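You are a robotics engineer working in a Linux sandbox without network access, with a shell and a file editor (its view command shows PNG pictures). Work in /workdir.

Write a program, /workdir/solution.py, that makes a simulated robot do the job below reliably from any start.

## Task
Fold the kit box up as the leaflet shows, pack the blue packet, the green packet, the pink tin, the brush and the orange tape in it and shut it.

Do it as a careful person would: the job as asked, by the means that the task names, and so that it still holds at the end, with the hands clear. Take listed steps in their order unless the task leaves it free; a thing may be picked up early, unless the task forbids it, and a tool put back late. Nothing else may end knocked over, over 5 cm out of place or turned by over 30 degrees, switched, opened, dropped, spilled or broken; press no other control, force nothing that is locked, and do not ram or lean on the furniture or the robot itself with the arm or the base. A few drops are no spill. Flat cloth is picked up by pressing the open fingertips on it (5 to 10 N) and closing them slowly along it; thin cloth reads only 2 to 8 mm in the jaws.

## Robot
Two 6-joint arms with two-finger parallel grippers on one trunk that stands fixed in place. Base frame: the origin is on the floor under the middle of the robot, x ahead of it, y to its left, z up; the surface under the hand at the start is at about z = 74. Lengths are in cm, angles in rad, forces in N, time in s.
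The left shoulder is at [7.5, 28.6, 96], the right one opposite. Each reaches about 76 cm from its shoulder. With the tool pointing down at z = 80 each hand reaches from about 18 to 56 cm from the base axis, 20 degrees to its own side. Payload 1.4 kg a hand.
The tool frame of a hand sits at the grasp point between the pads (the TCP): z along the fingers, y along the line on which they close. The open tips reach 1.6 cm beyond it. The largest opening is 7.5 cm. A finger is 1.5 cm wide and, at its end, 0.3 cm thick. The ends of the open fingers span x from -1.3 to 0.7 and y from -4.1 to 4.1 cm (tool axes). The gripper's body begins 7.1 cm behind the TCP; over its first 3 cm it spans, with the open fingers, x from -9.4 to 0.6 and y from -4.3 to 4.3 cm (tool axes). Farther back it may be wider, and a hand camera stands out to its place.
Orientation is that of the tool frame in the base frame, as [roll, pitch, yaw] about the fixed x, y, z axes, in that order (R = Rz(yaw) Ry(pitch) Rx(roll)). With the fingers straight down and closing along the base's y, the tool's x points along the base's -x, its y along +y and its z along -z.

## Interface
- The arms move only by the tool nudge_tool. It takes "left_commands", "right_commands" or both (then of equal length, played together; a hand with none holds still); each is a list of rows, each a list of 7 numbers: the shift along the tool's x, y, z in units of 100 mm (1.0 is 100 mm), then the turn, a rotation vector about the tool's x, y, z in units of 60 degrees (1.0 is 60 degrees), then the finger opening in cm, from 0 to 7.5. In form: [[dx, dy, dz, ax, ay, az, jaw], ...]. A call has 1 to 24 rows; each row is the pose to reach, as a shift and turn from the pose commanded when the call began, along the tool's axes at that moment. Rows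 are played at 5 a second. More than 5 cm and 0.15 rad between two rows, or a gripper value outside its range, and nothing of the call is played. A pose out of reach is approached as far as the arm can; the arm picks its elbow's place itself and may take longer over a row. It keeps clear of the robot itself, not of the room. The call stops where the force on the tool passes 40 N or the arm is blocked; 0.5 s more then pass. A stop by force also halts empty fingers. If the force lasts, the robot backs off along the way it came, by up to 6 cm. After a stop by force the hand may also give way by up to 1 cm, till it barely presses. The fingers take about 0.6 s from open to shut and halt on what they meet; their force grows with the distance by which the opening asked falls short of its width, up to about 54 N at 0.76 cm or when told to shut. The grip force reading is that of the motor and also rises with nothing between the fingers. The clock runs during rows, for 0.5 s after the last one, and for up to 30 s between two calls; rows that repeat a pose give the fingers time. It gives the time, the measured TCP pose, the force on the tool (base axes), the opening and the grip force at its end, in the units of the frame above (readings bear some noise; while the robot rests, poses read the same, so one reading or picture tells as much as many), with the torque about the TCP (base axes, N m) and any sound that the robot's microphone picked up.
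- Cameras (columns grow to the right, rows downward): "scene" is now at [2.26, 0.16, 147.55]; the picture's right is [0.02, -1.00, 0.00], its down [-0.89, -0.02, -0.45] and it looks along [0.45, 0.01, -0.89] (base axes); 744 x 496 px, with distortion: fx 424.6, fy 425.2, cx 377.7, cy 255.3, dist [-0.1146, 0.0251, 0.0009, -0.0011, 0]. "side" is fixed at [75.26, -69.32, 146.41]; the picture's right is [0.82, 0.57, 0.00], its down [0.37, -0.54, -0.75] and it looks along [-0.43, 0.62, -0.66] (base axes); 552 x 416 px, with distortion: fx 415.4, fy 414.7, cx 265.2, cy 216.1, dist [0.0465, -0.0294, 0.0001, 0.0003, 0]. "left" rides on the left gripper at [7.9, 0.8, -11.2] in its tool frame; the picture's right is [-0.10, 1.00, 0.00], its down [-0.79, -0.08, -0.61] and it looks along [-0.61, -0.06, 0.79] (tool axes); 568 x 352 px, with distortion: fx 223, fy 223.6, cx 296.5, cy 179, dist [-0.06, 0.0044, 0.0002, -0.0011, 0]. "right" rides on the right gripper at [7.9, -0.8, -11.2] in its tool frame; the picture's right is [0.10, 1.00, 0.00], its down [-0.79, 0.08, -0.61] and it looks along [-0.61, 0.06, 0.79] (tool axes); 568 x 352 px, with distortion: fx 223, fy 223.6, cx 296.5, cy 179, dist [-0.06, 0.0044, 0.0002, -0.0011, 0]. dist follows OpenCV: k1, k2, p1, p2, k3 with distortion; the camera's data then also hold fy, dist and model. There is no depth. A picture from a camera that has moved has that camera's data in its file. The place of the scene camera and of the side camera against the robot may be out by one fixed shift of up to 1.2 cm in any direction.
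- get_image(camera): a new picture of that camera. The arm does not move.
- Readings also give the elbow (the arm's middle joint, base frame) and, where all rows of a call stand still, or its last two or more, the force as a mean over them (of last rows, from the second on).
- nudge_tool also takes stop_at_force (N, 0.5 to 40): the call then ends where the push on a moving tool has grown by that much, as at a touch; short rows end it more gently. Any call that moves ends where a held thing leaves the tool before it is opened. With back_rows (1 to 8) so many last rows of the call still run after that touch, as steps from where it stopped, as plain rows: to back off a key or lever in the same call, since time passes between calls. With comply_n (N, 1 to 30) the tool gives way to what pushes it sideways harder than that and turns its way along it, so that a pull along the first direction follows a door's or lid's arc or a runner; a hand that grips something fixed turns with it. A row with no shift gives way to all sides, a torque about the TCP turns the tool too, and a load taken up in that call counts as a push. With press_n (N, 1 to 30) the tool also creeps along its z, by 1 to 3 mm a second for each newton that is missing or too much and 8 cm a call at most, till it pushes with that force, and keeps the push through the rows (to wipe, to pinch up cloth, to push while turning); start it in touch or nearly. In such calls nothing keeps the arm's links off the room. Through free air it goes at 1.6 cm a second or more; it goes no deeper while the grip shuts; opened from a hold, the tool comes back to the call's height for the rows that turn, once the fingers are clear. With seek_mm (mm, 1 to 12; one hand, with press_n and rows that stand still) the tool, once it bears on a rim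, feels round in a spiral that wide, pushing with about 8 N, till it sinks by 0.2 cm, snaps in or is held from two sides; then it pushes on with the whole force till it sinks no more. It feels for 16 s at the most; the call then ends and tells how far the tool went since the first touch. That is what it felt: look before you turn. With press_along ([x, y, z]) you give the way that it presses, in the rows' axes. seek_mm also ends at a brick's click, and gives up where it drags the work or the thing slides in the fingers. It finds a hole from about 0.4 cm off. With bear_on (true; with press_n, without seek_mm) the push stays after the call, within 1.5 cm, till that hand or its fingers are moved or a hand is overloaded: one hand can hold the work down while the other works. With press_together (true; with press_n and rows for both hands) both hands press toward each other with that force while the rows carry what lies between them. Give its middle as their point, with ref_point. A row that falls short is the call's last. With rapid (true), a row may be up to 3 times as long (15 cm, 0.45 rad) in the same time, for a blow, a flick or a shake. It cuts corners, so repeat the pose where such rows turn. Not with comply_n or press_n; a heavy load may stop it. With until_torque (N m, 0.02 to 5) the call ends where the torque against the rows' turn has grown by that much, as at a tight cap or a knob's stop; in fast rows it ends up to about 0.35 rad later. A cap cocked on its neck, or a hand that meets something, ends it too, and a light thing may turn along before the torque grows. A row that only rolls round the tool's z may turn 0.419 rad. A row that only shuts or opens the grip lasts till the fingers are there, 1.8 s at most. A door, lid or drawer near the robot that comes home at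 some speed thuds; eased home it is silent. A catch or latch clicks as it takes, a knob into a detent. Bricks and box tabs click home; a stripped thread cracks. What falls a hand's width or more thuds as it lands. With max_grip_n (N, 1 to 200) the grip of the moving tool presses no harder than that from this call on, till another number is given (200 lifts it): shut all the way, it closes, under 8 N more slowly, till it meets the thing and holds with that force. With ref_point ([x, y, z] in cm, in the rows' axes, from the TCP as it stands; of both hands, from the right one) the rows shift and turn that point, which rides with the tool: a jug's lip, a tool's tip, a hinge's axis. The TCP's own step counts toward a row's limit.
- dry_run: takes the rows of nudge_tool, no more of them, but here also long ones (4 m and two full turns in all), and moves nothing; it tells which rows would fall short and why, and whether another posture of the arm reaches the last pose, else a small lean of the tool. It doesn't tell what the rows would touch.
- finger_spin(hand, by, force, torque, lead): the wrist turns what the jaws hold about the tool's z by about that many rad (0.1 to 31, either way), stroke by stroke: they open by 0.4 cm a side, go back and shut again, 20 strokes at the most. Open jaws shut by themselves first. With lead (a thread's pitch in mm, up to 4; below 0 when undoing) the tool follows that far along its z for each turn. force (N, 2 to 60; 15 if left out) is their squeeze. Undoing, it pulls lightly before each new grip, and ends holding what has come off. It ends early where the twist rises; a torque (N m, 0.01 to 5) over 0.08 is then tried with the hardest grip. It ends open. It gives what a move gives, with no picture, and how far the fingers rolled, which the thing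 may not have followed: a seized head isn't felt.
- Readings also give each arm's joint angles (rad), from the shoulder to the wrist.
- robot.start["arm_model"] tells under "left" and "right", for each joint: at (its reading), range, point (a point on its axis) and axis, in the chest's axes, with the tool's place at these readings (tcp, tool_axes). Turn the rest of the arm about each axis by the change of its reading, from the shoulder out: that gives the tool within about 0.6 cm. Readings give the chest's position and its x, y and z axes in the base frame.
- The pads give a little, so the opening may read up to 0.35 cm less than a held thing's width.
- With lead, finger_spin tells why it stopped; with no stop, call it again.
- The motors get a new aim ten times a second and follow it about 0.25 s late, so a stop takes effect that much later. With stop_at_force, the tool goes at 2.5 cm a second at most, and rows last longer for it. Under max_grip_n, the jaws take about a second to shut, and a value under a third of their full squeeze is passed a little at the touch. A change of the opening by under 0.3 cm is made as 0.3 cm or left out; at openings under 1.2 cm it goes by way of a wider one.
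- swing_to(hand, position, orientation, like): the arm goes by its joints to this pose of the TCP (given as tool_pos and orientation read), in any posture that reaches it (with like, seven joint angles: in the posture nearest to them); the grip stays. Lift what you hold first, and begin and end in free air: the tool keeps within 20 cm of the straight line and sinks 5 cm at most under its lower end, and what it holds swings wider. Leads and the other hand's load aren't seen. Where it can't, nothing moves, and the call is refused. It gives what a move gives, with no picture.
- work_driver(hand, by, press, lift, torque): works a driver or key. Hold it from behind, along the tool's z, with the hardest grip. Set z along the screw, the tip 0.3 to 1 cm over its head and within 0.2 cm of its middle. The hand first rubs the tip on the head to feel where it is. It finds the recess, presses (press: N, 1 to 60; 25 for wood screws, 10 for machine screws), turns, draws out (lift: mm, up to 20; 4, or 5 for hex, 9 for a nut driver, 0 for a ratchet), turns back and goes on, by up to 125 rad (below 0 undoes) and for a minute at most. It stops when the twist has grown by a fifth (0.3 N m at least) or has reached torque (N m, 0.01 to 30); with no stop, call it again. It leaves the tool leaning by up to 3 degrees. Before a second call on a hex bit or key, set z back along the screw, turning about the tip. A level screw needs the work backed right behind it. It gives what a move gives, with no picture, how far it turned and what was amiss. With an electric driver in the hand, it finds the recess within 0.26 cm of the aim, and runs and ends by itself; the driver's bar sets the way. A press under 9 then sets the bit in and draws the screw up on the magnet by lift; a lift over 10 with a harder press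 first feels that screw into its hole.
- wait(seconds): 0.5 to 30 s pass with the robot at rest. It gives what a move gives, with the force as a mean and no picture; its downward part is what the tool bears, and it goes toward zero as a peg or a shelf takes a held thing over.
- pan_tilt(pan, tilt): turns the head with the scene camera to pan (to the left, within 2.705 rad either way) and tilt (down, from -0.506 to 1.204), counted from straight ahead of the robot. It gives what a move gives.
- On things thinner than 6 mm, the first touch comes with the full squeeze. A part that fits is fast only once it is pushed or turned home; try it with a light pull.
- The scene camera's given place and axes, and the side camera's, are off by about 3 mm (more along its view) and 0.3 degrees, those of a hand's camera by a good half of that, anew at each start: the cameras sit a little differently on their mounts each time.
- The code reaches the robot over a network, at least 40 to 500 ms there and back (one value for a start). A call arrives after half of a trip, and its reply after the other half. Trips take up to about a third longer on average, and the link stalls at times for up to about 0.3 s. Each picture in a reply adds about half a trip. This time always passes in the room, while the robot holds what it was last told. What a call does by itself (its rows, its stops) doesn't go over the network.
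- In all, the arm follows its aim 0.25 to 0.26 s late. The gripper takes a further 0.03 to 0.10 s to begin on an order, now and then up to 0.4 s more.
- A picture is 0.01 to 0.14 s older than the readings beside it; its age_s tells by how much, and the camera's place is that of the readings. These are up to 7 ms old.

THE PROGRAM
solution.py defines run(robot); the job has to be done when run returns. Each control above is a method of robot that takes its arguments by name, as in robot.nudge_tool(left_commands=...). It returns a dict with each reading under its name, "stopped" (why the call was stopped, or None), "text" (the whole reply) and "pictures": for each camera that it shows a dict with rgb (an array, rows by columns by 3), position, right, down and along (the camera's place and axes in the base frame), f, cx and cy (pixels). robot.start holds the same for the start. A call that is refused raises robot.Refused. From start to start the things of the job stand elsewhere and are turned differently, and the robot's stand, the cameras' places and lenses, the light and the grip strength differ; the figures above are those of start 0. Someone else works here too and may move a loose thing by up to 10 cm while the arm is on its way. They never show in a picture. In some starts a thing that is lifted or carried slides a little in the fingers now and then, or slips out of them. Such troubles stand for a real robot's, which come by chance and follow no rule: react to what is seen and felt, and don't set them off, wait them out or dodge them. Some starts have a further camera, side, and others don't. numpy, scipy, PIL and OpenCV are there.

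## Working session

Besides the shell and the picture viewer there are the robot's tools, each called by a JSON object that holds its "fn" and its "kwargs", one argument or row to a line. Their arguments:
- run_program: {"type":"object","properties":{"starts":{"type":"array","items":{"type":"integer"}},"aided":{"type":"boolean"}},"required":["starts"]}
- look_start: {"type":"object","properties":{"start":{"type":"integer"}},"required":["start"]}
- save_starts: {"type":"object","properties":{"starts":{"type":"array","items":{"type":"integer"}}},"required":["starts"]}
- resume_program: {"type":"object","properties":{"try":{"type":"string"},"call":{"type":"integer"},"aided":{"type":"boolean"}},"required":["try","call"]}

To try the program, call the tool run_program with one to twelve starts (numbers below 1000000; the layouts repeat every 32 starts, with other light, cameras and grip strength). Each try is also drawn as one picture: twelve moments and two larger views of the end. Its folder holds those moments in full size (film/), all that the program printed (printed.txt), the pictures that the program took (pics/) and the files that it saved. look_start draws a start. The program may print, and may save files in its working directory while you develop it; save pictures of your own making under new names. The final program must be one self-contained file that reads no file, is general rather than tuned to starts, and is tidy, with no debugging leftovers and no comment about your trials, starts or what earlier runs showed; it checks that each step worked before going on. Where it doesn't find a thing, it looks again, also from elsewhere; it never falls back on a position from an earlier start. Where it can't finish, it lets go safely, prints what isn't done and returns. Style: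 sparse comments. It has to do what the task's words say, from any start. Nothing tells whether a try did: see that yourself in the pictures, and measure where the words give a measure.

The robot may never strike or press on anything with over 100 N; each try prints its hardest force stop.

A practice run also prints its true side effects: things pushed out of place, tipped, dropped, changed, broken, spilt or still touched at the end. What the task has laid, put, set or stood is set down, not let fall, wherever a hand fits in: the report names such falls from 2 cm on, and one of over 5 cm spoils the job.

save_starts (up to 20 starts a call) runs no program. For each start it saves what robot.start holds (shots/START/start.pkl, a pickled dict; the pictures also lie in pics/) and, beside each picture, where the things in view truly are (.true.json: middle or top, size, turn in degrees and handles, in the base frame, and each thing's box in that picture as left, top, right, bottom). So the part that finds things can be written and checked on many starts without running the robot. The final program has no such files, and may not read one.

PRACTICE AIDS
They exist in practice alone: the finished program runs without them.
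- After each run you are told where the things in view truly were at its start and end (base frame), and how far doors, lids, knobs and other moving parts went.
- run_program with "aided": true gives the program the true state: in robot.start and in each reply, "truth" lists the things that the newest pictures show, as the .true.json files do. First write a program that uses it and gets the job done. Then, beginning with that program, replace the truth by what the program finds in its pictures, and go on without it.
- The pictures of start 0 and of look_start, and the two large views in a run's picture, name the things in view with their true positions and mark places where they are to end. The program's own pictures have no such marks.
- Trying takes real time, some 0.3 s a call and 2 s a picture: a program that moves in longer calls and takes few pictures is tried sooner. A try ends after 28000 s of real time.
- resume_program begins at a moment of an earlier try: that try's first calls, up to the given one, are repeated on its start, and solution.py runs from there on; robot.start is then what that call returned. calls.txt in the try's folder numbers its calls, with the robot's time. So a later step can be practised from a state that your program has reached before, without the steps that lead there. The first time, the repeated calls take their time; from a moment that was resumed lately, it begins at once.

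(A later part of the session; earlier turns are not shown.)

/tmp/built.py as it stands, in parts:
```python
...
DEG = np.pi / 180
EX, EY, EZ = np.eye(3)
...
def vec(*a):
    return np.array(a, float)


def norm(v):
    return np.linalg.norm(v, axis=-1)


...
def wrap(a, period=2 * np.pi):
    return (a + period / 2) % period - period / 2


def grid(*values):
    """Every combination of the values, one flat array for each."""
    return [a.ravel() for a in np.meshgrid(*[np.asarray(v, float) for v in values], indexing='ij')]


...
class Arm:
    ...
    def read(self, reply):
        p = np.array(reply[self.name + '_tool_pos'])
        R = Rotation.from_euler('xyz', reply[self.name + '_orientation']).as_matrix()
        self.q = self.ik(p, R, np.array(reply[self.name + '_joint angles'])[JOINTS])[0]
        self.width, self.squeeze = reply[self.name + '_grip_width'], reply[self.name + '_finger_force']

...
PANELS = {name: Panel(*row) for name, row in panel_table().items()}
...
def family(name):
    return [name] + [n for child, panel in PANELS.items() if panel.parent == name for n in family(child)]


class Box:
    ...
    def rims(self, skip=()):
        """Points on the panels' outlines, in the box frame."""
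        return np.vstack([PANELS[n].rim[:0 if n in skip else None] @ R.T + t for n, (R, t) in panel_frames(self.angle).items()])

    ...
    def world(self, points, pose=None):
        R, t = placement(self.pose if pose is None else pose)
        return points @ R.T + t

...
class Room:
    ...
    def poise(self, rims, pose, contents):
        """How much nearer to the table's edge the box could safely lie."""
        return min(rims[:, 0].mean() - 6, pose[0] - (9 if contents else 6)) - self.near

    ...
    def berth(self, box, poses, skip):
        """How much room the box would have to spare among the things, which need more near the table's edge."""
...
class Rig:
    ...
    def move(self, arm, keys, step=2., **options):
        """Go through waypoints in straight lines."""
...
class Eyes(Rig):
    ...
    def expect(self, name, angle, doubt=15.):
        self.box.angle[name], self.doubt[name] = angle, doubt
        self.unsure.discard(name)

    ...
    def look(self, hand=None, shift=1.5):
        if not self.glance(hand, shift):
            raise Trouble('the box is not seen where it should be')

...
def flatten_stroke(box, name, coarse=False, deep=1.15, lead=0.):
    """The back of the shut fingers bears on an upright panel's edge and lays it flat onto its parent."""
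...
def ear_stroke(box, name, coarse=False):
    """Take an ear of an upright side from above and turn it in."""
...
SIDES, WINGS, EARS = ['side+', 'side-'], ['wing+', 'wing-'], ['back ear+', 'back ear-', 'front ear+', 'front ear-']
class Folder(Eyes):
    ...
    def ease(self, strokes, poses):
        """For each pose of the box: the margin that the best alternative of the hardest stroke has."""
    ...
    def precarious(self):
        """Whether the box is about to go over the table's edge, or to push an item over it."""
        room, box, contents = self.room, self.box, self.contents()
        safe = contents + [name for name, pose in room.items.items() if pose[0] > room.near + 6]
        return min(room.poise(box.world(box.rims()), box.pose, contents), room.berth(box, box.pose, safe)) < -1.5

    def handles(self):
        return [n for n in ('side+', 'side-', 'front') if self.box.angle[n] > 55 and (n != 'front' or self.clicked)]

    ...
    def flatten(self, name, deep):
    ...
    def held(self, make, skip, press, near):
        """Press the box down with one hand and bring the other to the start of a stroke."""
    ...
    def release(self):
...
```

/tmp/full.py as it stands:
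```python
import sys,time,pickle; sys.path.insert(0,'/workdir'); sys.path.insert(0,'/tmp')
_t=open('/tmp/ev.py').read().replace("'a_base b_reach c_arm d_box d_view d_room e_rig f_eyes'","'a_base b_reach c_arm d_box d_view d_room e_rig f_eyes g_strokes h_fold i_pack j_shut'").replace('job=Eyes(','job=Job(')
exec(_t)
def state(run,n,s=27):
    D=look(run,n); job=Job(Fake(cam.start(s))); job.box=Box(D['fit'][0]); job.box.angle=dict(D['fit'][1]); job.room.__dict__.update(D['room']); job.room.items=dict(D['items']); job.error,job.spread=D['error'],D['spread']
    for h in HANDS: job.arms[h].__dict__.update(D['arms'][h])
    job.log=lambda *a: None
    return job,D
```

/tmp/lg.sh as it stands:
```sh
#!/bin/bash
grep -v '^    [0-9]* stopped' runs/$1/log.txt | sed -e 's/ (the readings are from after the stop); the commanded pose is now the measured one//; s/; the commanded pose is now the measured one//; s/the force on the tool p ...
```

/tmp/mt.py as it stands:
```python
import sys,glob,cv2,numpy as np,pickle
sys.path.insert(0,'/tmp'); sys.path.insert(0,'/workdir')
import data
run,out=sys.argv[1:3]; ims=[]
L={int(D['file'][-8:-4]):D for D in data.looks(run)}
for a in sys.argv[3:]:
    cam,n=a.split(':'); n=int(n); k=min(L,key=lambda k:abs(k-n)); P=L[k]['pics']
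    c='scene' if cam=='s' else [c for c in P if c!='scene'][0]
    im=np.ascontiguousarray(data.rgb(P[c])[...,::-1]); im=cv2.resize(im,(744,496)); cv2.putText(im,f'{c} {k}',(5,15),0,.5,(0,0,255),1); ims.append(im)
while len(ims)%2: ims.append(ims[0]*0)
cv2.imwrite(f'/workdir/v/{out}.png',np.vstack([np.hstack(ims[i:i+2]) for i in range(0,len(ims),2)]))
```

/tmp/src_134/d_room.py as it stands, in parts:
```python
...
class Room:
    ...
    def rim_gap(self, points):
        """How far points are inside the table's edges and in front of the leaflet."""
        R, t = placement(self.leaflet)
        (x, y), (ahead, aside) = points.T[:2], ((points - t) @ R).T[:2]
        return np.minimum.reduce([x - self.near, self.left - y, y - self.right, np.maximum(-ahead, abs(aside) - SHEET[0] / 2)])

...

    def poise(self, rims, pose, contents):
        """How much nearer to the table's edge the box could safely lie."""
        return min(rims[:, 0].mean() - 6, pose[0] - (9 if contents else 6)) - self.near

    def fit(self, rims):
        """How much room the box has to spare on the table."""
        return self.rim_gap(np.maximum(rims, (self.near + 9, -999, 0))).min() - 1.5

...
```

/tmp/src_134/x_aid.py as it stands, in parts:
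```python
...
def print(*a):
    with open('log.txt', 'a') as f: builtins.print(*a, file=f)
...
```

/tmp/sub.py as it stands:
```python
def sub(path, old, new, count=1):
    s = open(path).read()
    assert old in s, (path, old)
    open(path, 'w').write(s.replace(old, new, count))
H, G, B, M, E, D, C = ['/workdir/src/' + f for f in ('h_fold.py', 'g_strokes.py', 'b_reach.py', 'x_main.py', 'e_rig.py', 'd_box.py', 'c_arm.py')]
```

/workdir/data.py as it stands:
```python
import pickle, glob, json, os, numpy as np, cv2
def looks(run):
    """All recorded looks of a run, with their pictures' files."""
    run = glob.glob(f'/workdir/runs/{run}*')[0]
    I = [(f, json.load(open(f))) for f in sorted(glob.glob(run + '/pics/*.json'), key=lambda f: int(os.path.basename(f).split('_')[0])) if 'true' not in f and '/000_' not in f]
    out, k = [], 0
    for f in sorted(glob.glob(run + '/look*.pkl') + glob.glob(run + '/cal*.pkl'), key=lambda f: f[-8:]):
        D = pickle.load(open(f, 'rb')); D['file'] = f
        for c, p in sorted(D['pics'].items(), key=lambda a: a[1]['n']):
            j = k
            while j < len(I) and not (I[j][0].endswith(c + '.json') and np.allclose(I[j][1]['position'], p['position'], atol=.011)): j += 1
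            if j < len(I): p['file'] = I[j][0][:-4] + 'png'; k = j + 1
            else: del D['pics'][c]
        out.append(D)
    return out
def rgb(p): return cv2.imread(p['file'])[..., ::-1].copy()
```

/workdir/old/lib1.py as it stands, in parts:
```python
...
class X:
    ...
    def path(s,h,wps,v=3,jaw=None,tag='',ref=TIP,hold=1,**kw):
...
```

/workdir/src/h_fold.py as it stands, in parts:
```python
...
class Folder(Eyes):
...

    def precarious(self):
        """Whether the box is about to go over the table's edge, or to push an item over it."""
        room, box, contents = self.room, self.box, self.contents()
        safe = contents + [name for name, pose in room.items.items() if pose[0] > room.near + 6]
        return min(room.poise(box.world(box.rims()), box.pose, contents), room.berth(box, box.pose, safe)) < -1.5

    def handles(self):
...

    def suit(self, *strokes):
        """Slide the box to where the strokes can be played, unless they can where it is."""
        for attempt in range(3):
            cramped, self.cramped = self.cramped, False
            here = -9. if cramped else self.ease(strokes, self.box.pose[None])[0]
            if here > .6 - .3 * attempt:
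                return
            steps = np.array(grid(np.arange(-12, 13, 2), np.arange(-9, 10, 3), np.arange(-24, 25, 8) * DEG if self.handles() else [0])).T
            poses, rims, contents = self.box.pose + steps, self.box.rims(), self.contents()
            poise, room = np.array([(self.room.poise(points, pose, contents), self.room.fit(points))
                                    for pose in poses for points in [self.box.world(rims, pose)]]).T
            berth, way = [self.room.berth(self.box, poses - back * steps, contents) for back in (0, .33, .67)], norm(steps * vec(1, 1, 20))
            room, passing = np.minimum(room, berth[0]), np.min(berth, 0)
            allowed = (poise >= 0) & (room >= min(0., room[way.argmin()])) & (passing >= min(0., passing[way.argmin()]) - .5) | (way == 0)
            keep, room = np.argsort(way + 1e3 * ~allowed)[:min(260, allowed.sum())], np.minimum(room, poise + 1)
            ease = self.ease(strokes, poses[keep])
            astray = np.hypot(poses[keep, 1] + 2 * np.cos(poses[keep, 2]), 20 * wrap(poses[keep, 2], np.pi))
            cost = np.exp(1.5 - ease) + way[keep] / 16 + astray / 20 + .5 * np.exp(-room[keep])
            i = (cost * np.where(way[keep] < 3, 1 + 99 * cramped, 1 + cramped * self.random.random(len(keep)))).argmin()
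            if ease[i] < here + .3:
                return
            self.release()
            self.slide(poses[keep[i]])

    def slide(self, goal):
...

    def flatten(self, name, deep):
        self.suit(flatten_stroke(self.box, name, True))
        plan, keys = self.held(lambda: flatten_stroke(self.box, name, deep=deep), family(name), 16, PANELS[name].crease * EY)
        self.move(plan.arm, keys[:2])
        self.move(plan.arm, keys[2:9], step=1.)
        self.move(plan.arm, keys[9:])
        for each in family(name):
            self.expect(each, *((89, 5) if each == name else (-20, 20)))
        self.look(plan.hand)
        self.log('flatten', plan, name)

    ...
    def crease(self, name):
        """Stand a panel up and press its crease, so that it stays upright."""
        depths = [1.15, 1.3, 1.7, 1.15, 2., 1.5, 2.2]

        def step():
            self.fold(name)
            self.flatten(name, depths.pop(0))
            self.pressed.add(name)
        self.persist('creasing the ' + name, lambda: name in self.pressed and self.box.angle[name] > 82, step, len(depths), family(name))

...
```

```bash
cd /workdir; cat > /tmp/f2.py <<'E'
exec(open('/tmp/full.py').read())
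job,D=state('134_start95',210)
r=job.room; box=job.box; rims=box.rims()
S=[ear_stroke(box,'back ear+',True)]
for yaw in (-41,-33,-25,-17,-9,-1,7,15):
    print('yaw',yaw)
    for y in (9,6,3,0,-3,-6):
        poses=np.array([(x,y,yaw*DEG) for x in range(35,50,2)],float)
        e=job.ease(S,poses); b=r.berth(box,poses,[]); p=[r.poise(box.world(rims,q),q,[]) for q in poses]
        print('%3d'%y,' '.join('%4.1f/%4.1f%s'%(a,c,'!' if d<0 else ' ') for a,c,d in zip(e,b,p)))
E
python3 /tmp/f2.py; /tmp/lg.sh 134_start95 130 | sed -n 1,12p; python3 /tmp/mt.py 134_start95 a s:210 s:5
```

```text
yaw -41
  9 -7.7/ 0.4! -8.1/ 1.4  -8.5/ 1.6  -8.9/ 1.8  -9.0/ 2.0  -9.0/ 2.3  -9.0/ 2.9  -9.0/ 4.4 
  6 -6.5/ 2.3! -7.0/ 3.8  -7.6/ 4.6  -8.2/ 4.8  -8.5/ 4.8  -9.0/ 4.3  -9.0/ 3.9  -9.0/ 3.6 
  3 -5.7/ 4.3! -6.4/ 3.9  -6.8/ 2.8  -7.4/ 2.3  -8.0/ 1.9  -9.0/ 1.4  -9.0/ 1.0  -9.0/ 1.4 
  0 -4.9/ 3.4! -5.6/ 1.9  -6.4/ 0.4  -7.4/-0.6  -9.0/-1.0  -9.0/-1.5  -9.0/-2.0  -9.0/-1.2 
 -3 -4.6/ 1.5! -5.9/-0.0  -7.5/-1.5  -9.0/-3.0  -9.0/-4.0  -9.0/-4.4  -9.0/-4.5  -9.0/-3.5 
 -6 -6.2/-0.5! -7.7/-2.0  -9.0/-3.5  -9.0/-5.0  -9.0/-6.5  -9.0/-7.3  -9.0/-6.7  -9.0/-6.0 
yaw -33
  9 -5.4/-2.4! -5.8/-0.7  -6.2/ 0.1  -6.8/-0.8  -7.3/-0.3  -7.7/ 0.2  -8.3/ 0.7  -9.0/ 1.2 
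  6 -4.2/-0.7! -4.9/ 0.9  -5.5/ 2.6  -5.9/ 2.1  -6.7/ 2.6  -7.2/ 2.9  -9.0/ 3.6  -9.0/ 4.1 
  3 -3.7/ 0.9! -4.1/ 2.6  -4.7/ 2.3  -5.4/ 1.5  -6.7/ 0.8  -8.5/ 0.3  -9.0/ 1.3  -9.0/ 2.2 
  0 -2.9/ 1.8! -3.7/ 0.2  -4.8/-0.5  -6.4/-1.3  -8.1/-2.0  -9.0/-2.2  -9.0/-1.2  -9.0/-0.3 
 -3 -3.2/ 0.2! -4.8/-1.5  -6.4/-3.2  -8.0/-4.1  -9.0/-4.8  -9.0/-4.7  -9.0/-3.8  -9.0/-2.9 
 -6 -5.0/-1.5! -6.5/-3.1  -8.1/-4.8  -9.0/-6.5  -9.0/-7.6  -9.0/-7.2  -9.0/-6.4  -9.0/-5.4 
yaw -25
  9 -3.1/-5.5! -4.1/-3.7  -4.1/-1.8  -4.7/-0.2  -5.2/-1.0  -5.8/-1.9  -7.1/-1.6  -9.0/-0.9 
  6 -2.5/-4.2! -2.9/-2.4  -3.3/-0.6  -4.0/ 1.2  -4.5/ 1.7  -6.3/ 0.8  -8.1/ 1.1  -9.0/ 1.9 
  3 -1.4/-2.9! -2.2/-1.1  -2.9/ 0.7  -3.9/ 0.3  -5.7/ 0.6  -7.4/ 1.5  -9.0/ 2.3  -9.0/ 3.2 
  0 -1.1/-1.5! -2.7/-0.4  -3.6/-1.4  -5.3/-2.3  -7.0/-2.1  -8.7/-1.2  -9.0/-0.4  -9.0/ 0.5 
 -3 -2.7/-1.4! -3.5/-3.0  -5.1/-4.0  -6.7/-5.0  -8.4/-4.8  -9.0/-4.0  -9.0/-3.1  -9.0/-2.3 
 -6 -3.6/-2.8! -5.1/-4.6  -6.7/-6.3  -8.3/-7.6  -9.0/-7.5  -9.0/-6.7  -9.0/-5.8  -9.0/-5.0 
yaw -17
  9 -0.8/-8.9! -1.4/-7.0  -2.2/-5.1  -2.5/-3.1  -3.4/-1.2  -4.2/-1.2  -6.1/-1.8  -7.9/-2.4 
  6 -0.0/-8.0! -0.6/-6.1  -1.2/-4.2  -2.7/-2.3  -3.3/-0.4  -5.1/ 1.6  -7.0/ 1.0  -8.8/ 0.5 
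  3  0.8/-6.1! -0.3/-4.9  -0.9/-3.3  -2.6/-1.4  -4.4/ 0.5  -6.2/ 2.2  -8.0/ 2.8  -9.0/ 3.3 
  0  1.2/-3.5! -0.5/-2.5  -2.6/-2.4  -3.9/-1.8  -5.7/-1.2  -7.4/-0.6  -9.0/-0.1  -9.0/ 0.5 
 -3 -0.4/-2.5! -2.6/-3.7  -3.7/-4.9  -5.3/-4.7  -7.0/-4.1  -8.8/-3.5  -9.0/-2.9  -9.0/-2.3 
 -6 -2.6/-4.3! -3.6/-6.0  -5.2/-7.3  -6.9/-7.6  -8.5/-7.0  -9.0/-6.4  -9.0/-5.8  -9.0/-5.2 
yaw -9
  9  1.6/-12.4!  0.6/-10.6   0.1/-8.6  -0.4/-6.6  -1.1/-4.6  -2.9/-2.7  -4.8/-1.6  -6.7/-1.9 
  6  2.0/-10.6!  1.7/-9.3   0.5/-7.9  -0.1/-6.1  -2.6/-4.2  -3.8/-2.2  -5.7/-0.2  -7.5/ 1.0 
  3  3.0/-8.2!  2.0/-7.0   0.6/-5.8  -1.4/-4.5  -3.0/-3.3  -4.8/-1.6  -6.6/ 0.3  -8.5/ 2.2 
  0  2.7/-5.9!  1.0/-4.7  -0.7/-3.4  -2.6/-2.2  -4.2/-0.9  -6.0/-0.4  -7.8/-0.1  -9.0/ 0.2 
 -3  1.2/-3.5! -0.4/-4.7  -2.6/-4.3  -3.8/-4.0  -5.5/-3.7  -7.2/-3.4  -9.0/-3.1  -9.0/-2.8 
 -6 -0.4/-5.4! -2.6/-6.8  -3.6/-7.3  -5.3/-7.0  -6.9/-6.7  -8.6/-6.4  -9.0/-6.1  -9.0/-5.7 
yaw -1
  9  3.7/-15.0!  2.7/-13.7   2.3/-12.1   1.3/-10.3   0.3/-8.4  -2.7/-6.4  -3.4/-4.4  -5.3/-2.4 
  6  4.2/-12.4!  3.8/-11.6   2.8/-10.2   1.4/-8.7  -0.5/-7.3  -2.6/-5.7  -4.2/-4.0  -6.1/-2.3 
  3  4.3/-9.5!  3.9/-9.2   2.1/-8.1   0.3/-6.6  -2.6/-5.2  -3.3/-3.7  -5.1/-2.3  -7.0/-0.8 
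  0  4.3/-6.5!  2.7/-6.6   0.9/-5.9  -0.8/-4.6  -2.6/-3.1  -4.4/-1.7  -6.2/-0.6  -8.0/-0.6 
 -3  3.0/-3.8!  1.3/-3.8  -0.4/-3.7  -2.5/-3.7  -3.8/-3.7  -5.6/-3.6  -7.4/-3.6  -9.0/-3.6 
 -6  1.4/-6.2! -0.2/-6.8  -2.5/-6.7  -3.5/-6.7  -5.2/-6.7  -6.9/-6.6  -8.7/-6.6  -9.0/-6.4 
yaw 7
  9  4.3/-15.1!  4.3/-14.8!  4.2/-14.3   3.6/-12.8   1.9/-11.2  -0.0/-9.6  -2.6/-7.9  -3.8/-6.1 
  6  4.3/-12.1!  4.3/-11.8!  4.3/-11.6   3.0/-10.9   1.1/-9.4  -0.7/-7.8  -2.6/-6.2  -4.5/-4.6 
  3  4.3/-9.1!  4.3/-8.9!  3.8/-8.6   2.0/-8.4   0.2/-7.6  -2.6/-6.1  -3.5/-4.4  -5.3/-2.8 
  0  4.3/-6.1!  4.3/-5.9!  2.7/-5.6   0.9/-5.4  -0.9/-5.1  -2.6/-4.3  -4.5/-2.7  -6.3/-1.4 
 -3  4.3/-3.1!  3.1/-3.2!  1.4/-3.5  -0.3/-3.7  -2.5/-3.9  -3.8/-4.2  -5.6/-4.4  -7.4/-3.7 
 -6  3.3/-5.9!  1.7/-6.2! -0.0/-6.4  -2.5/-6.7  -3.4/-6.9  -5.1/-7.2  -6.9/-7.0  -8.6/-6.0 
yaw 15
  9  4.3/-15.2!  4.3/-14.7!  4.3/-14.1   4.3/-13.6   3.6/-13.0   1.7/-11.8  -0.2/-10.1  -2.5/-8.3 
  6  4.3/-12.3!  4.3/-11.8!  4.3/-11.2   4.3/-10.7   2.9/-10.2   1.0/-9.7  -0.9/-8.6  -2.8/-6.9 
  3  4.4/-9.4!  4.3/-8.9!  4.3/-8.3   3.8/-7.8   2.0/-7.3   0.2/-6.8  -2.5/-6.3  -3.6/-5.4 
  0  4.3/-6.5!  4.3/-6.0!  4.3/-5.4   2.8/-4.9   1.0/-4.4  -0.8/-3.9  -2.6/-3.4  -4.5/-2.9 
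 -3  4.3/-3.6!  4.3/-3.1!  3.5/-3.5   1.7/-4.0  -0.1/-4.5  -2.4/-5.1  -3.7/-4.2  -5.5/-3.3 
 -6  4.3/-5.4!  4.0/-5.9!  2.5/-6.4   0.7/-6.9  -1.1/-7.4  -3.0/-7.4  -4.8/-6.5  -6.6/-5.6 
42 56s cal None [30.5 100.8 -46.8 69.8] [75.7 14.8 6.6] {'blue ': 0.8, 'green': 0.6, 'pink ': 0.5, 'orang': 0.8, 'brush': 0.6} | [
checkpoint cal call 43
57 91s pinch l m2.0 side- [26.] | [49 2 -0.] [0.3 -0.1 -0.5] s- 10/10
70 118s pinch l m1.5 side- [32.] | [49 2 -0.] [0.5 -0.1 -0 ] s- 18/19
 rise -0.27 [0.2 0.1 0.1] [0.3 -1.3 -1.3]
87 149s roll l m0.5 side- [130.] | [49 2 -0.] [0.5 -0.1 -0 ] s- 68/66
98 173s slide l m4.1 [48.6 1.9 -0 ] [42.8 4.9 -0.4] | [43 5 -23.] [0.4 -0.1 -0.4] 
113 211s pinch r m0.5 side+ [37.] | [43 5 -24.] [0.5 -0.1 0.2] s+ 14/14
126 239s pinch r m0.5 side+ [37.] | [43 5 -24.] [0.6 -0.1 0.4] s+ 23/23
 rise -0.33 [-0.2 -0.1 -0.2] [0.1 0 0.5]
142 264s roll r m0.2 side+ [151.] | [43 5 -26.] [0.6 -0.1 -0.5] s+ 75/75
155 290s flatten r m2.2 side+ | [43 5 -26.] [0.7 -0.2 -0.4] s+ 86/86 fe+ -36/-38 be+ -35~-2
```

View /workdir/v/a.png

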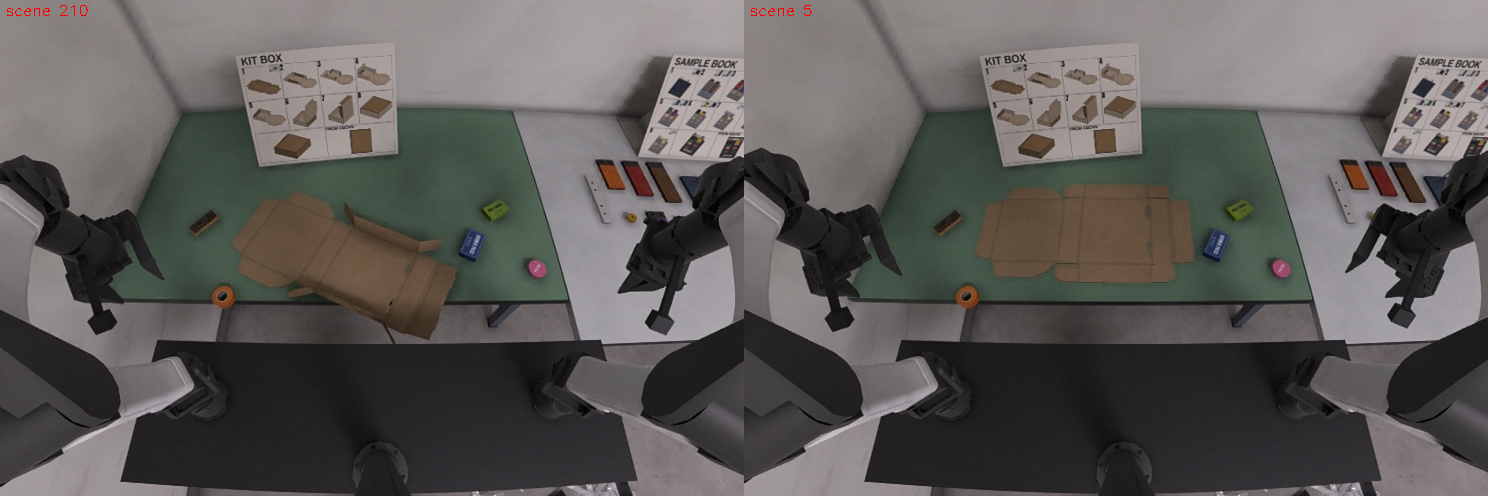

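```bash
cd /workdir; python3 - <<'E'
import sys; sys.path.append('/tmp')
from sub import *
sub(H,"""    def precarious(self):
        \"\"\"Whether the box is about to go over the table's edge, or to push an item over it.\"\"\"
        room, box, contents = self.room, self.box, self.contents()
        safe = contents + [name for name, pose in room.items.items() if pose[0] > room.near + 6]
        return min(room.poise(box.world(box.rims()), box.pose, contents), room.berth(box, box.pose, safe)) < -1.5
""","""    def precarious(self):
        \"\"\"Whether the box is about to go over the table's edge, or to push an item over it.\"\"\"
        room, box, contents = self.room, self.box, self.contents()
        return min(room.poise(box.world(box.rims()), box.pose, contents), room.berth(box, box.pose, contents + room.inland(6))) < -1.5
""")
sub(H,"""            steps = np.array(grid(np.arange(-12, 13, 2), np.arange(-9, 10, 3), np.arange(-24, 25, 8) * DEG if self.handles() else [0])).T
            poses, rims, contents = self.box.pose + steps, self.box.rims(), self.contents()
            poise, room = np.array([(self.room.poise(points, pose, contents), self.room.fit(points))
                                    for pose in poses for points in [self.box.world(rims, pose)]]).T
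            berth, way = [self.room.berth(self.box, poses - back * steps, contents) for back in (0, .33, .67)], norm(steps * vec(1, 1, 20))
            room, passing = np.minimum(room, berth[0]), np.min(berth, 0)
            allowed = (poise >= 0) & (room >= min(0., room[way.argmin()])) & (passing >= min(0., passing[way.argmin()]) - .5) | (way == 0)
            keep, room = np.argsort(way + 1e3 * ~allowed)[:min(260, allowed.sum())], np.minimum(room, poise + 1)
            ease = self.ease(strokes, poses[keep])
            astray = np.hypot(poses[keep, 1] + 2 * np.cos(poses[keep, 2]), 20 * wrap(poses[keep, 2], np.pi))
            cost = np.exp(1.5 - ease) + way[keep] / 16 + astray / 20 + .5 * np.exp(-room[keep])
            i = (cost * np.where(way[keep] < 3, 1 + 99 * cramped, 1 + cramped * self.random.random(len(keep)))).argmin()
            if ease[i] < here + .3:
                return
            self.release()
            self.slide(poses[keep[i]])
""","""            poses, way, cost = self.places()
            ease = self.ease(strokes, poses)
            cost = (cost + np.exp(1.5 - ease)) * np.where(way < 3, 1 + 99 * cramped, 1 + cramped * self.random.random(len(way)))
            if ease[cost.argmin()] < here + .3:
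                return
            self.release()
            self.slide(poses[cost.argmin()])
""")
sub(H,"""    def suit(self, *strokes):""","""    def places(self):
        \"\"\"Where the box may be slid to, how far that is and what it costs. At need it may nudge items that lie well inside the table.\"\"\"
        room, box, contents = self.room, self.box, self.contents()
        steps = np.array(grid(np.arange(-12, 13, 2), np.arange(-9, 10, 3), np.arange(-32, 33, 8) * DEG if self.handles() else [0])).T
        poses, rims, way = box.pose + steps, box.rims(), norm(steps * vec(1, 1, 20))
        poise, spare = np.array([(room.poise(points, pose, contents), room.fit(points)) for pose in poses for points in [box.world(rims, pose)]]).T
        strict, loose = (np.array([room.berth(box, poses - back * steps, skip) for back in (0, .33, .67)]) for skip in (contents + room.inland(10), contents))
        spare, passing, here = np.minimum(spare, strict[0]), strict.min(0), way.argmin()
        nudge = np.maximum(min(0., loose[0, here]) - np.minimum(loose[0], loose.min(0) + .5), 0)
        allowed = (poise >= 0) & (spare >= min(0., spare[here])) & (passing >= min(0., passing[here]) - .5) & (nudge < 7.5) | (way == 0)
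        astray = np.hypot(poses[:, 1] + 2 * np.cos(poses[:, 2]), 20 * wrap(poses[:, 2], np.pi))
        cost = way / 16 + astray / 20 + .5 * np.exp(-np.minimum.reduce([spare, poise + 1, loose[0].clip(-1)])) + (nudge > 0) * (3 + nudge / 2)
        keep = np.argsort(way + 8 * (nudge > 0) + 1e3 * ~allowed)[:min(360, allowed.sum())]
        return poses[keep], way[keep], cost[keep]

    def suit(self, *strokes):""")
sub('/workdir/src/d_room.py',"""    def poise(self, rims""","""    def inland(self, margin):
        return [name for name, pose in self.items.items() if self.rim_gap(pose * vec(1, 1, 0)) > margin]

    def poise(self, rims""")
sub(H,"""    def flatten(self, name, deep):
        self.suit(flatten_stroke(self.box, name, True))
        plan, keys = self.held(lambda: flatten_stroke(self.box, name, deep=deep), family(name), 16, PANELS[name].crease * EY)
        self.move(plan.arm, keys[:2])
        self.move(plan.arm, keys[2:9], step=1.)
        self.move(plan.arm, keys[9:])
        for each in family(name):
            self.expect(each, *((89, 5) if each == name else (-20, 20)))
        self.look(plan.hand)
""","""    def flatten(self, name, deep, lead):
        self.suit(flatten_stroke(self.box, name, True))
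        plan, keys = self.held(lambda: flatten_stroke(self.box, name, False, deep, lead), family(name), 16, PANELS[name].crease * EY)
        before = self.box.angle[name]
        self.move(plan.arm, keys[:2])
        self.move(plan.arm, keys[2:10], step=1.)
        self.move(plan.arm, keys[10:])
        for each in family(name):
            self.expect(each, *((89, 5) if each == name else (-20, 20)))
        self.look(plan.hand)
        if self.box.angle[name] < min(before + 3, 82):
            self.failures.append(plan)
            self.release()
""")
sub(H,"""        depths = [1.15, 1.3, 1.7, 1.15, 2., 1.5, 2.2]
""","""        ways = [(1.15, .1), (1.3, .3), (1.3, .9), (1.7, 0), (1.15, .5), (1.5, 1.3), (2., .3), (1.15, 0), (1.7, .9), (2.2, 0)]
""")
sub(H,"self.flatten(name, depths.pop(0))","self.flatten(name, *ways.pop(0))")
sub(H,"step, len(depths), family(name))","step, len(ways), family(name))")
E
cat > /tmp/f2.py <<'E'
exec(open('/tmp/full.py').read())
for n in (185,210):
    job,D=state('134_start95',n)
    def slide(goal): print('  slide',goal/vec(1,1,DEG)); job.box.pose=goal
    job.slide=slide; job.release=lambda:None
    t=time.time(); job.suit(*[ear_stroke(job.box,name,True) for name in EARS]); print('all',time.time()-t)
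    for name in EARS:
        s=ear_stroke(job.box,name,True)
        if job.ease([s],job.box.pose[None])[0]<0: job.suit(s)
        print(name,job.ease([s],job.box.pose[None]),job.room.berth(job.box,job.box.pose,[]),job.room.berth(job.box,job.box.pose,['blue packet']))
E
python3 /tmp/f2.py
```

```text
  slide [ 41.18   2.45 -18.79]
all 1.1620409488677979
  slide [ 37.18  -0.55 -26.79]
back ear+ [-2.41] -0.456392358439085 1.6506941100143013
back ear- [0.7] -0.456392358439085 1.6506941100143013
front ear+ [4.47] -0.456392358439085 1.6506941100143013
  slide [ 43.18   5.45 -26.79]
front ear- [4.05] 1.5499996347262381 1.5499996347262381
  slide [ 39.17   2.81 -25.51]
all 1.0800998210906982
  slide [ 37.17  -3.19 -17.51]
  slide [37.17 -9.19  6.49]
  slide [41.17 -6.19 22.49]
back ear+ [3.11] -7.622758188783549 0.6446004680389521
back ear- [1.31] -7.622758188783549 0.6446004680389521
  slide [39.17 -6.19 -9.51]
front ear+ [4.22] -7.519894126792631 1.7219400723148155
  slide [ 43.17   2.81 -25.51]
front ear- [2.93] 0.4598056835337132 4.438231667485685
```

```bash
cd /workdir; /tmp/lg.sh 134_start84 120 | tail -32; echo; /tmp/lg.sh 134_start86 150 | tail -24
```

```text
575 1317s pinch r m1.2 flap [32.] | [55 11 151.] [0.4 -0.2 0 ] fla 18/13
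 rise -0.22 [0.1 0 -0 ] [-0.7 -1 1.5]
591 1346s roll r m3.0 flap [118.] | [55 12 152.] [0.5 -0.2 -0.4] fla 60/59
605 1379s flatten r m4.6 wing+ | [55 12 152.] [0.4 -0.2 -0.4] w+ 95/94
613 1394s flatten r m2.0 wing- | [55 12 151.] [0.4 -0.3 -0.7] w- 92/93
checkpoint wings call 615
626 1426s carry r m6.0 blue packet 34 0.3 4.47 4.49 [-4.3 3.4 1 ] | [55 12 151.] [0.3 -0.2 -0.9] 
630 1431s packed None blue packet [-3.9 3.6] | [55 12 151.] [0.3 -0.2 -0.8] be- 88/88
642 1464s carry r m3.8 green packet 34 0.7 4.05 4.03 [5.7 3.8 1.6] | [55 12 151.] [0.2 -0.3 -0.6] 
646 1469s packed None green packet [5.5 4.2] | [55 12 151.] [0.4 -0.2 -0.6] 
658 1496s slide l m2.4 [55 11.8 2.6] [53 5.8 2.8] | [53 6 159.] [0.4 -0.1 -0.9] 
669 1525s carry r m4.7 pink tin 34 0.17 4.51 4.51 [4 -3 0.8] | [53 6 159.] [0.4 -0 -0.8] 
673 1530s packed None pink tin [3.8 -3 ] | [53 6 159.] [0.4 -0.1 -0.6] sh0.75 
685 1558s slide l m4.2 [53.1 6.4 2.8] [49 6.4 2.9] | [49 7 167.] [0.5 -0.2 -0.2] 
696 1587s carry l m6.2 brush 0 -0.42 2.96 2.96 [0.8 4 0.6] | [49 6 167.] [0.5 -0.2 -0.1] 
700 1591s packed None brush [0.2 3.9] | [49 7 167.] [0.5 -0.2 -0.1] 
708 1613s drag l m1.4 orange tape [1] [66.4 24.9] [52.6 30.6] [49.1 31.8 3.1] [-0 -0.6 -0.8] | [49 7 167.] [0.5 -0.1 -0.
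718 1638s carry l m6.4 orange tape 24 1.52 4.9 4.9 [-3 -2.7 0.6] | [49 7 167.] [0.6 -0.1 -0.3] 
722 1643s packed None orange tape [-3.3 -2.9] | [49 7 167.] [0.6 -0.1 -0.4] 
checkpoint pack call 723
738 1679s lifted r m2.8 | [49 7 167.] [0.4 -0.1 -0.3] bac 10~12 lid 9/6 w+ 91/89
751 1711s over r m3.5 | [49 7 166.] sh0.74 bac 86/90 lid 62/58 fla 52/59
757 1723s took l m2.0 | [49 7 167.] [0.3 -0.3 -0.3] lid 68/64 fla 46/59
762 1735s cap r m3.7 3 [1.1 0.6 0.7] [-6.3 11.4] [-6.5 11.4] | [49 6 167.] [0.3 -0.3 -0.3] bac 86/87 lid 68/68 fla 46/73
765 1739s cap r m3.7 4 [1.7 1.2 0.5] [-5.8 10.5] [-5.9 10.4] | [49 6 167.] [0.3 -0.3 -0.3] fla 46/92
769 1744s cap r m3.7 5 [1.5 2.9 -0.4] [-4.8 9.6] [-5.1 9.4] | [49 6 167.] [0.3 -0.3 -0.3] fla 46/114
771 1747s cap r m3.7 6 [1.3 3 -0.6] [-5.5 7.9] [-5.5 7.9] | [49 6 167.] [0.3 -0.3 -0.3] fla 46/109
773 1749s cap r m3.7 7 [1.2 2.8 -0.5] [-6 6.6] [-6 6.7] | [49 6 167.] [0.4 -0.2 -1.3] fla 46/106
779 1767s shut None | [49 7 168.] [0.4 -0.3 -0.3] top 90/85 lid 91/94 fla 56/85
789 stroke home 3.5 f90 t89.9 s180.5
checkpoint shut call 792
cpu 108

645 1259s packed None green packet [4.6 3.2] | [41 -10 -1.] [0.5 -0.3 -0.4] 
656 1283s carry r m6.4 pink tin 12 2.67 4.51 4.51 [3 -2.9 0.1] | [41 -10 -1.] [0.5 -0.2 -0.4] 
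660 1287s packed None pink tin [3.1 -3.1] | [41 -10 -1.] [0.5 -0.3 -0.4] 
671 1312s carry l m2.5 brush 12 0.25 2.94 2.94 [-0.3 4 1 ] | [41 -11 -2.] [0.7 -0.4 -0.5] 
675 1316s packed None brush [0.2 3.9] | [41 -11 -2.] [0.7 -0.4 -0.5] 
685 1338s carry l m5.9 orange tape 24 1.85 4.81 4.59 [-4 -3.9 2.1] | [41 -11 -1.] [0.6 -0.3 -0.4] 
packing the orange tape: the left arm stopped in row 1 (left hand): 40 N
693 1350s review None | [41 -11 -1.] [0.6 -0.3 -0.4] 
703 1368s carry r m0.8 orange tape 12 1.71 4.89 4.89 [-4.2 -3.1 0.5] | [41 -10 -1.] [0.5 -0.1 -0.5] fla 59~60
707 1372s packed None orange tape [-4.8 -2.1] | [41 -10 -1.] [0.5 -0.1 -0.5] 
711 1380s drag r m0.1 brush [1] [45.7 -17.9] [42.7 -9.4] [40.6 -6.9 4.6] [-0.4 0.2 -0.9] | [41 -11 -1.] [0.7 -0.3 -0.3] 
checkpoint pack call 712
727 1408s lifted l m1.6 | [41 -11 -2.] [0.8 -0.2 -0.7] bac 10~15 lid 15/10 w- 91/90
740 1436s over l m3.8 | [41 -11 -1.] [0.6 -0.7 -0.2] sh0.79 top 90/77 bac 83/90 lid 67/60
746 1446s took r m2.7 | [41 -11 -1.] [0.6 0 -0.3] bac 90/90 lid 65/65 be+ 88/90
750 1455s cap l m2.9 3 [0.2 -0.2 0.4] [-6.3 11.2] [-6.5 11.1] | [41 -10 -1.] [0.6 0.2 -0.3] bac 90/85 lid 65/69 fla 56/76
753 1458s cap l m2.9 4 [0.5 -0.9 0.1] [-5.7 10.1] [-5.9 10.1] | [41 -10 -1.] [0.6 0.2 -0.3] fla 56/96
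755 1460s cap l m2.9 5 [0.6 -1.4 0 ] [-5 9.4] [-5.1 9.3] | [41 -10 -1.] [0.6 0.2 -0.3] lid 65/73 fla 56/110
756 1462s cap l m2.9 6 [0.6 -1.4 0 ] [-5.4 8 ] [-5.5 7.8] | [41 -10 -1.] [0.6 0.1 -0.3] lid 65/78
757 1463s cap l m2.9 7 [0.6 -1.4 0 ] [-6.1 6.8] [-6 6.6] | [41 -10 -1.] [0.6 0.1 -0.3] lid 65/82 fla 56/105
763 1478s shut None | [41 -10 -1.] [0.6 0.3 -0.2] lid 86/94 fla 63/86
774 stroke home 3.7 f90 t88.7 s180.5
checkpoint shut call 777
cpu 109
```

```bash
cd /workdir; /tmp/lg.sh 134_start84 120 | sed -n 14,48p; cat src/i_pack.py
```

```text
checkpoint flat call 163
178 391s pinch r m0.5 inner [37.] | [46 -5 43.] top 9/0 inn 10/12
191 423s pinch r m0.5 inner [37.] | [46 -5 43.] [0.3 -0.2 -0.8] top 17/0 inn 19/22
205 456s ear l m1.9 back ear+ [130.] | [46 -5 43.] [0.4 -0.2 -0.9] be+ 66/67
217 481s slide r m4.8 [46.5 -4.8 0.8] [46.5 -4.9 1.2] | [46 -5 67.] [0.4 -0.1 -0.4] 
231 514s ear l m3.6 back ear+ [170.] | [46 -5 66.] [0.4 -0.2 -0.9] be+ 88/89
243 540s slide r m5.0 [46.4 -5 1.2] [46.4 3.9 1.6] | [46 4 90.] [0.5 -0.1 -0.2] be- -29/-29
257 574s ear r m4.9 back ear- [65.] | [46 4 90.] [0.4 -0.1 -0.3] s- 84/88 be- 30/31
274 617s ear r m2.7 back ear- [170.] | [46 4 89.] [0.3 -0.1 0 ] s+ 83/84 s- 84/84 be- 89/91
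folding the front ear+: no postures for both hands
283 640s review None | [47 5 90.] [0.4 -0.1 0.2] s+ 80/80 fe+ -24/-29
294 662s slide l m3.8 [46.8 4.5 1.6] [46.8 10.6 2 ] | [47 11 114.] [0.5 -0.1 -0.4] s+ 81/84 fe+ -31/-30
309 700s ear l m0.7 front ear+ [150.] | [47 11 114.] [0.5 -0.2 -0.4] s+ 87/88 fe+ 78/78
322 730s slide l m4.8 [46.9 10.9 2 ] [46.9 7.8 2.4] | [47 8 137.] [0.4 -0.2 0.2] 
336 764s ear l m1.8 front ear+ [170.] | [47 8 136.] [0.4 -0.1 -0.6] fe+ 90/90
348 791s slide l m4.8 [47.1 7.9 2.4] [43.1 10.9 2.8] | [43 11 160.] [0.4 -0.1 -0.3] 
folding the front ear-: no postures for both hands
353 802s review None | [43 11 160.] [0.4 -0.1 -0.3] 
363 823s slide l m3.8 [42.7 11 2.8] [40.7 8 3.2] | [41 8 183.] [0.5 -0.1 -0.6] 
379 867s ear l m2.6 front ear- [167.] | [40 8 187.] [0.5 -0.1 -0.1] fe- 84/83
checkpoint ears call 380
393 897s slide l m6.1 [40.5 8.3 3.3] [48.4 11.2 3.4] | [48 11 195.] [0.3 -0.1 -0.4] s+ 92/88
 rise -0.01 [0.3 0 0.1] [-1.2 0.7 0.7]
415 949s raise l m0.3 | [48 11 194.] [0.4 -0.1 -0.6] fro 41/46 top 42/-0 inn 54/51 s+ 87/87
421 tuck [3.2 -8.4 2.1] 1.65 47.0 f90 t46.0 s164.7
422 rock 0.82 f91 t57.6 s179.3
425 stroke 3 1.4 1.26 [3.5 -8.6 2.1] 22.77 7.6 f90 t52.5 s173.2
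426 stroke 4 0 0.82 [3.5 -8.7 2.1] 22.61 4.2 f91 t56.9 s179.3
427 stroke 24 0 0.82 [3.6 -8.9 2 ] 22.65 23.6 f90 t58.0 s179.4
428 stroke 27 1.3 1.31 [3.5 -8.9 1.7] 22.1 27.0 f90 t69.7 s176.9
429 stroke 24 0.5 0.87 [3.4 -8.9 1.7] 21.66 23.8 f90 t69.9 s180.1
 430 heard: click, click
430 stroke 27 1.3 1.28 [3.4 -9 1.7] 22.03 26.7 f90 t82.4 s180.0
435 992s tucked l m1.0 True | [48 11 194.] [0.4 -0 -0.6] fro 89/90 top 89/82 inn 188/179 fe+ 84/90 fe- 85/90
446 stroke home 3.7 f89 t87.7 s179.2

# ---------------------------------------------------------------- packing

SLOTS = {'blue packet': (-5, 3.9), 'green packet': (5.25, 3.9), 'pink tin': (3.6, -3), 'brush': (.25, 3.9), 'orange tape': (-3.6, -3)}


def across(name, yaw, rock, roll):
    """Tool orientations that close across an item, and the fingertips' offsets from the middle of its foot."""
    turn, rock, roll = grid(np.arange(0, 360, 15 if ITEMS[name][0] == ITEMS[name][1] else 180), rock, roll)
    R = spin(EZ, yaw + turn * DEG) @ spin(EY, rock * DEG) @ spin(EX, roll * DEG) @ frame(-EZ, EX)
    low = .3 + .65 * abs(R[:, 2, 0]) + ITEMS[name][1] / 2 * abs(R[:, 2, 1])
    return R, along(low, EZ) + .6 * R[:, :, 2] * vec(1, 1, 0), rock, roll


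def pick_stroke(name, pose, rock):
    R, offset, rock, roll = across(name, pose[2], [rock], (-10, 0, 10))
    tip, jaw = vec(*pose[:2], TABLE) + offset, min(7.5, ITEMS[name][1] + 2.6)
    above = tip + along(8.5 - offset[:, 2], EZ) - 3 * R[:, :, 2] * vec(1, 1, 0)
    keys = [key(above, R, jaw), key(tip + 2.5 * EZ, R, jaw), key(tip + along(1.3 * abs(R[:, 2, 1]), EZ), R, jaw), key(tip, R, ITEMS[name][1])]
    return Stroke(keys + [key(above, R, ITEMS[name][1])], abs(roll) / 6 + abs(rock - 8) / 25)


def place_stroke(name, held, hand=0):
    R, offset, rock, roll = across(name, np.pi / 2, held + vec(-10, 0, 10), [0])
    tip, jaw = vec(*SLOTS[name], CARD) + offset, ITEMS[name][1] + .9
    above = tip + along(8.5 - offset[:, 2], EZ)
    keys = [key(above, R, jaw), key(tip + 2.5 * EZ, R, jaw), key(tip, R, jaw, -1.5 * EZ), key(above, R, jaw)]
    return Stroke(keys, abs(rock - held) / 8, hand)


def drag_stroke(name, pose, ends, cost):
    """The shut fingers reach behind an item, or else press on it, and draw it along."""
    tools, start = leanings(60, 12, 8), vec(*pose[:2], TABLE)
    i, j, behind = (a.astype(int) for a in grid(range(len(tools)), range(len(ends)), (0, 1)))
    R, pull, rim = tools[i], unit(ends[j] - start), placed(girth(name), pose) - start
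    rear = norm(rim)[(pull @ unit(rim).T).argmin(1)] + 1.3 + .5 * np.clip(-dot(R[:, :, 2], pull), 0, 1)
    offset = along(1.8 - 1.4 * behind, EZ) + along(.65 * np.clip(8 * R[:, 2, 0], -1, 1), R[:, :, 0]) - along(rear * behind, pull)
    start, end, press = start + offset, ends[j] + offset, along(1.5 * behind - 4.5, EZ)
    keys = [key(start + 7 * EZ - 4 * R[:, :, 2] * vec(1, 1, 0), R), key(start + 2.2 * EZ, R), key(start, R, 0, press), key(end, R, 0, along(2 - behind, pull) + press)]
    return Stroke(keys + [key(end - .7 * pull, R), key(end - pull + 7 * EZ, R)], cost[j] + 2 * (1 + R[:, 2, 2]) + 5 * (1 - behind), behind=behind)


class Packer(Folder):
    """Puts the items into the open box."""

    def footprint(self, name):
        return self.box.local(self.room.top(name, self.room.items[name]))

    def slot(self, name):
        return vec(*self.box.world(vec(*SLOTS[name], 0))[:2], self.box.pose[2] + np.pi / 2)

    def packed(self, name):
        if name not in self.contents():
            return False
        u, v = self.footprint(name).T[:2]
        return abs(u).max() < 8.9 and -6.4 < v.min() and v.max() < 8.7

    def spot_with_hand(self, names):
        self.room.items.update({name: pose for name, pose in self.room.spot(self.views[1], self.box, self.random).items() if name in names})

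    def seek(self, name):
        """Look for an item with the head, and then with the hands."""
        self.room.items.pop(name, None)
        self.review()
        over_box = [self.box.pose[:2] + (-6, aside) for aside in (-8, 8)] * (name in self.room.handled)
        for x, y in over_box + list(zip(*grid((36, 52), (38, -38, 10, -10)))):
            if name in self.room.items:
                return
            arm = self.arms['left' if y > self.box.pose[1] else 'right']
            self.viewpoint(arm, vec(x, y, TABLE + 20))
            self.glance(arm.name, 3)
            self.spot_with_hand(set(ITEMS) - set(self.room.items))
        if name in self.room.stowed:
            self.room.items.setdefault(name, self.slot(name))
        if name not in self.room.items:
            raise Trouble(f'the {name} is not found')

    def sight(self, plan, name):
        """Go above an item and look at it from there; gives how far it is from where it was."""
        self.begin(plan)
        was = self.room.items.pop(name)
        self.glance(plan.hand)
        self.spot_with_hand([name])
        if name not in self.room.items and len(self.failures) < 2:
            raise Trouble(f'the {name} is not under the hand')
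        pose = self.room.items.setdefault(name, was)
        pose[2] = was[2] + wrap(pose[2] - was[2], np.pi) * (ITEMS[name][0] > ITEMS[name][1])
        ray = unit((pose - self.views[1].C) * vec(1, 1, 0))
        if norm(pose - was) < 3.5:
            pose -= (pose - was) @ ray / 2 * ray              # along its ray the hand's camera is no surer than the head's
        return norm((pose - was) * vec(1, 1, 6))

    def drag(self, name):
        """Draw an item to where it is easy to take, or to its place if it lies in the box."""
        start = vec(*self.room.items[name][:2], TABLE)
        if name in self.contents():
            ends, cost = self.box.world(vec(*SLOTS[name], 0))[None], np.zeros(1)
        else:
            way, far = grid(np.arange(16) * np.pi / 8, (5, 9, 14, 19))
            ends = start + along(far * np.cos(way), EX) + along(far * np.sin(way), EY)
            things = np.vstack([self.box.world(self.box.rims()), self.room.loose([name])])[:, :2]
            gaps = norm(np.linspace(start, ends, 5)[1:, :, None, :2] - things).min(-1) - ITEMS[name][0] / 2
            reach = np.hypot(ends[:, 0] - 6, abs(ends[:, 1]) - 30)
            cost = (np.exp(1 - gaps / 1.5).clip(0, 9).sum(0) + np.exp((reach - 48) / 7) + np.exp((28 - reach) / 3) + far / 20
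                    + 99 * (self.room.rim_gap(ends) < 6))
            ends, cost = ends[np.argsort(cost)[:5]], np.sort(cost)[:5]
        plan = self.choose(drag_stroke(name, self.room.items[name], ends, cost), self.obstacles([name]))
        if plan.margin < -.6:
            raise Trouble(f'the {name} is out of reach')
        if self.sight(plan, name) < 3:
            shift = vec(*self.room.items[name][:2], TABLE) - start
            keys = [key(tip + shift, *rest) for tip, *rest in plan.keys]
            self.move(plan.arm, keys[:3], step=1., hold=3)
            self.move(plan.arm, keys[3:], step=1.)
            self.seek(name)
            if norm(self.room.items[name][:2] - start[:2]) < 2:
                self.failures.append(plan)
        self.log('drag', plan, name, plan.stroke.behind, start[:2], plan.keys[3][0][:2], self.room.items[name], plan.keys[0][1][2])

    def carry(self, name, pick, rock):
        arm, width = pick.arm, ITEMS[name][1]
        keys = pick_stroke(name, self.room.items[name], rock).keys(pick.index)
        self.move(arm, keys[:2] + [key(*keys[2][:3], -min(len(self.failures), 3) * EZ)], step=1.5)
        held = self.grip(arm, 0, 18, hold=5)
        del self.room.items[name]
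        if abs(held - width) > .9:
            raise Trouble(f'missed the {name}')
        self.room.handled.add(name)
        self.room.stowed.discard(name)
        self.move(arm, [key(*k[:2]) for k in keys[3:]], step=1.5)
        place = self.plan(place_stroke(name, rock), others=self.arms[OTHER[arm.name]].balls(), hands=[arm.name])
        self.park(self.arms[OTHER[arm.name]], place.balls())
        self.travel(arm, key(*place.keys[0][:2]), 4., .1)
        self.glance(arm.name)
        keys = self.again(place, place_stroke(name, rock))
        self.move(arm, [key(tip, R, 0, force) for tip, R, jaw, force, moment in keys[:3]], step=1.2)
        self.log('carry', pick, name, rock, place.margin, held, arm.width, self.box.local(arm.pose()[0]))
        if abs(arm.width - width) > .9:
            raise Trouble(f'lost the {name}')
        self.grip(arm, keys[3][2], hold=4)
        self.room.stowed.add(name)
        self.move(arm, keys[3:], step=1.5)
        self.room.items[name] = self.slot(name)
        self.look(arm.name)
        self.spot_with_hand([name])

    def pack(self, name):
        def step():
            if name not in self.room.items:
                self.seek(name)
            if self.packed(name):
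                return
            options = []
            for hand, rock in [(hand, rock) for hand in HANDS for rock in (-12, 0, 12, 24, 34)]:
                pick = self.choose(pick_stroke(name, self.room.items[name], rock), self.obstacles([name]), hands=[hand])
                stretched = posture(pick.arm.side, *pick.keys[3][:2])[1] < 3.3 - len(self.failures) % 4
                if pick.margin > -.2 and not stretched:
                    place = self.choose(place_stroke(name, rock).moved(*placement(self.box.pose)), self.obstacles([name]), hands=[hand])
                    options.append((pick.score + min(place.score, 30 - place.margin), place.margin, pick, rock))
            if not options:
                return self.drag(name)
            score, margin, pick, rock = min(options, key=lambda option: option[0])
            if margin < -.3:
                pose = self.box.pose
                self.suit(place_stroke(name, rock, pick.arm.side * np.sign(np.cos(pose[2]))))
                if self.box.pose is not pose:
                    return
            if self.sight(pick, name) < 2:
                self.carry(name, pick, rock)
            self.log('packed', None, name, self.box.local(self.room.items[name] * vec(1, 1, 0))[:2])
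        self.persist('packing the ' + name, lambda: self.packed(name), step, 12)

    def pack_all(self):
        for name in list(ITEMS) * 2:
            self.attempt('packing', lambda: self.pack(name))
        missing = set(ITEMS) - set(self.contents()) - (self.room.stowed - set(self.room.items))
        if missing:
            raise Trouble('not in the box: the ' + ', the '.join(sorted(missing)))
```

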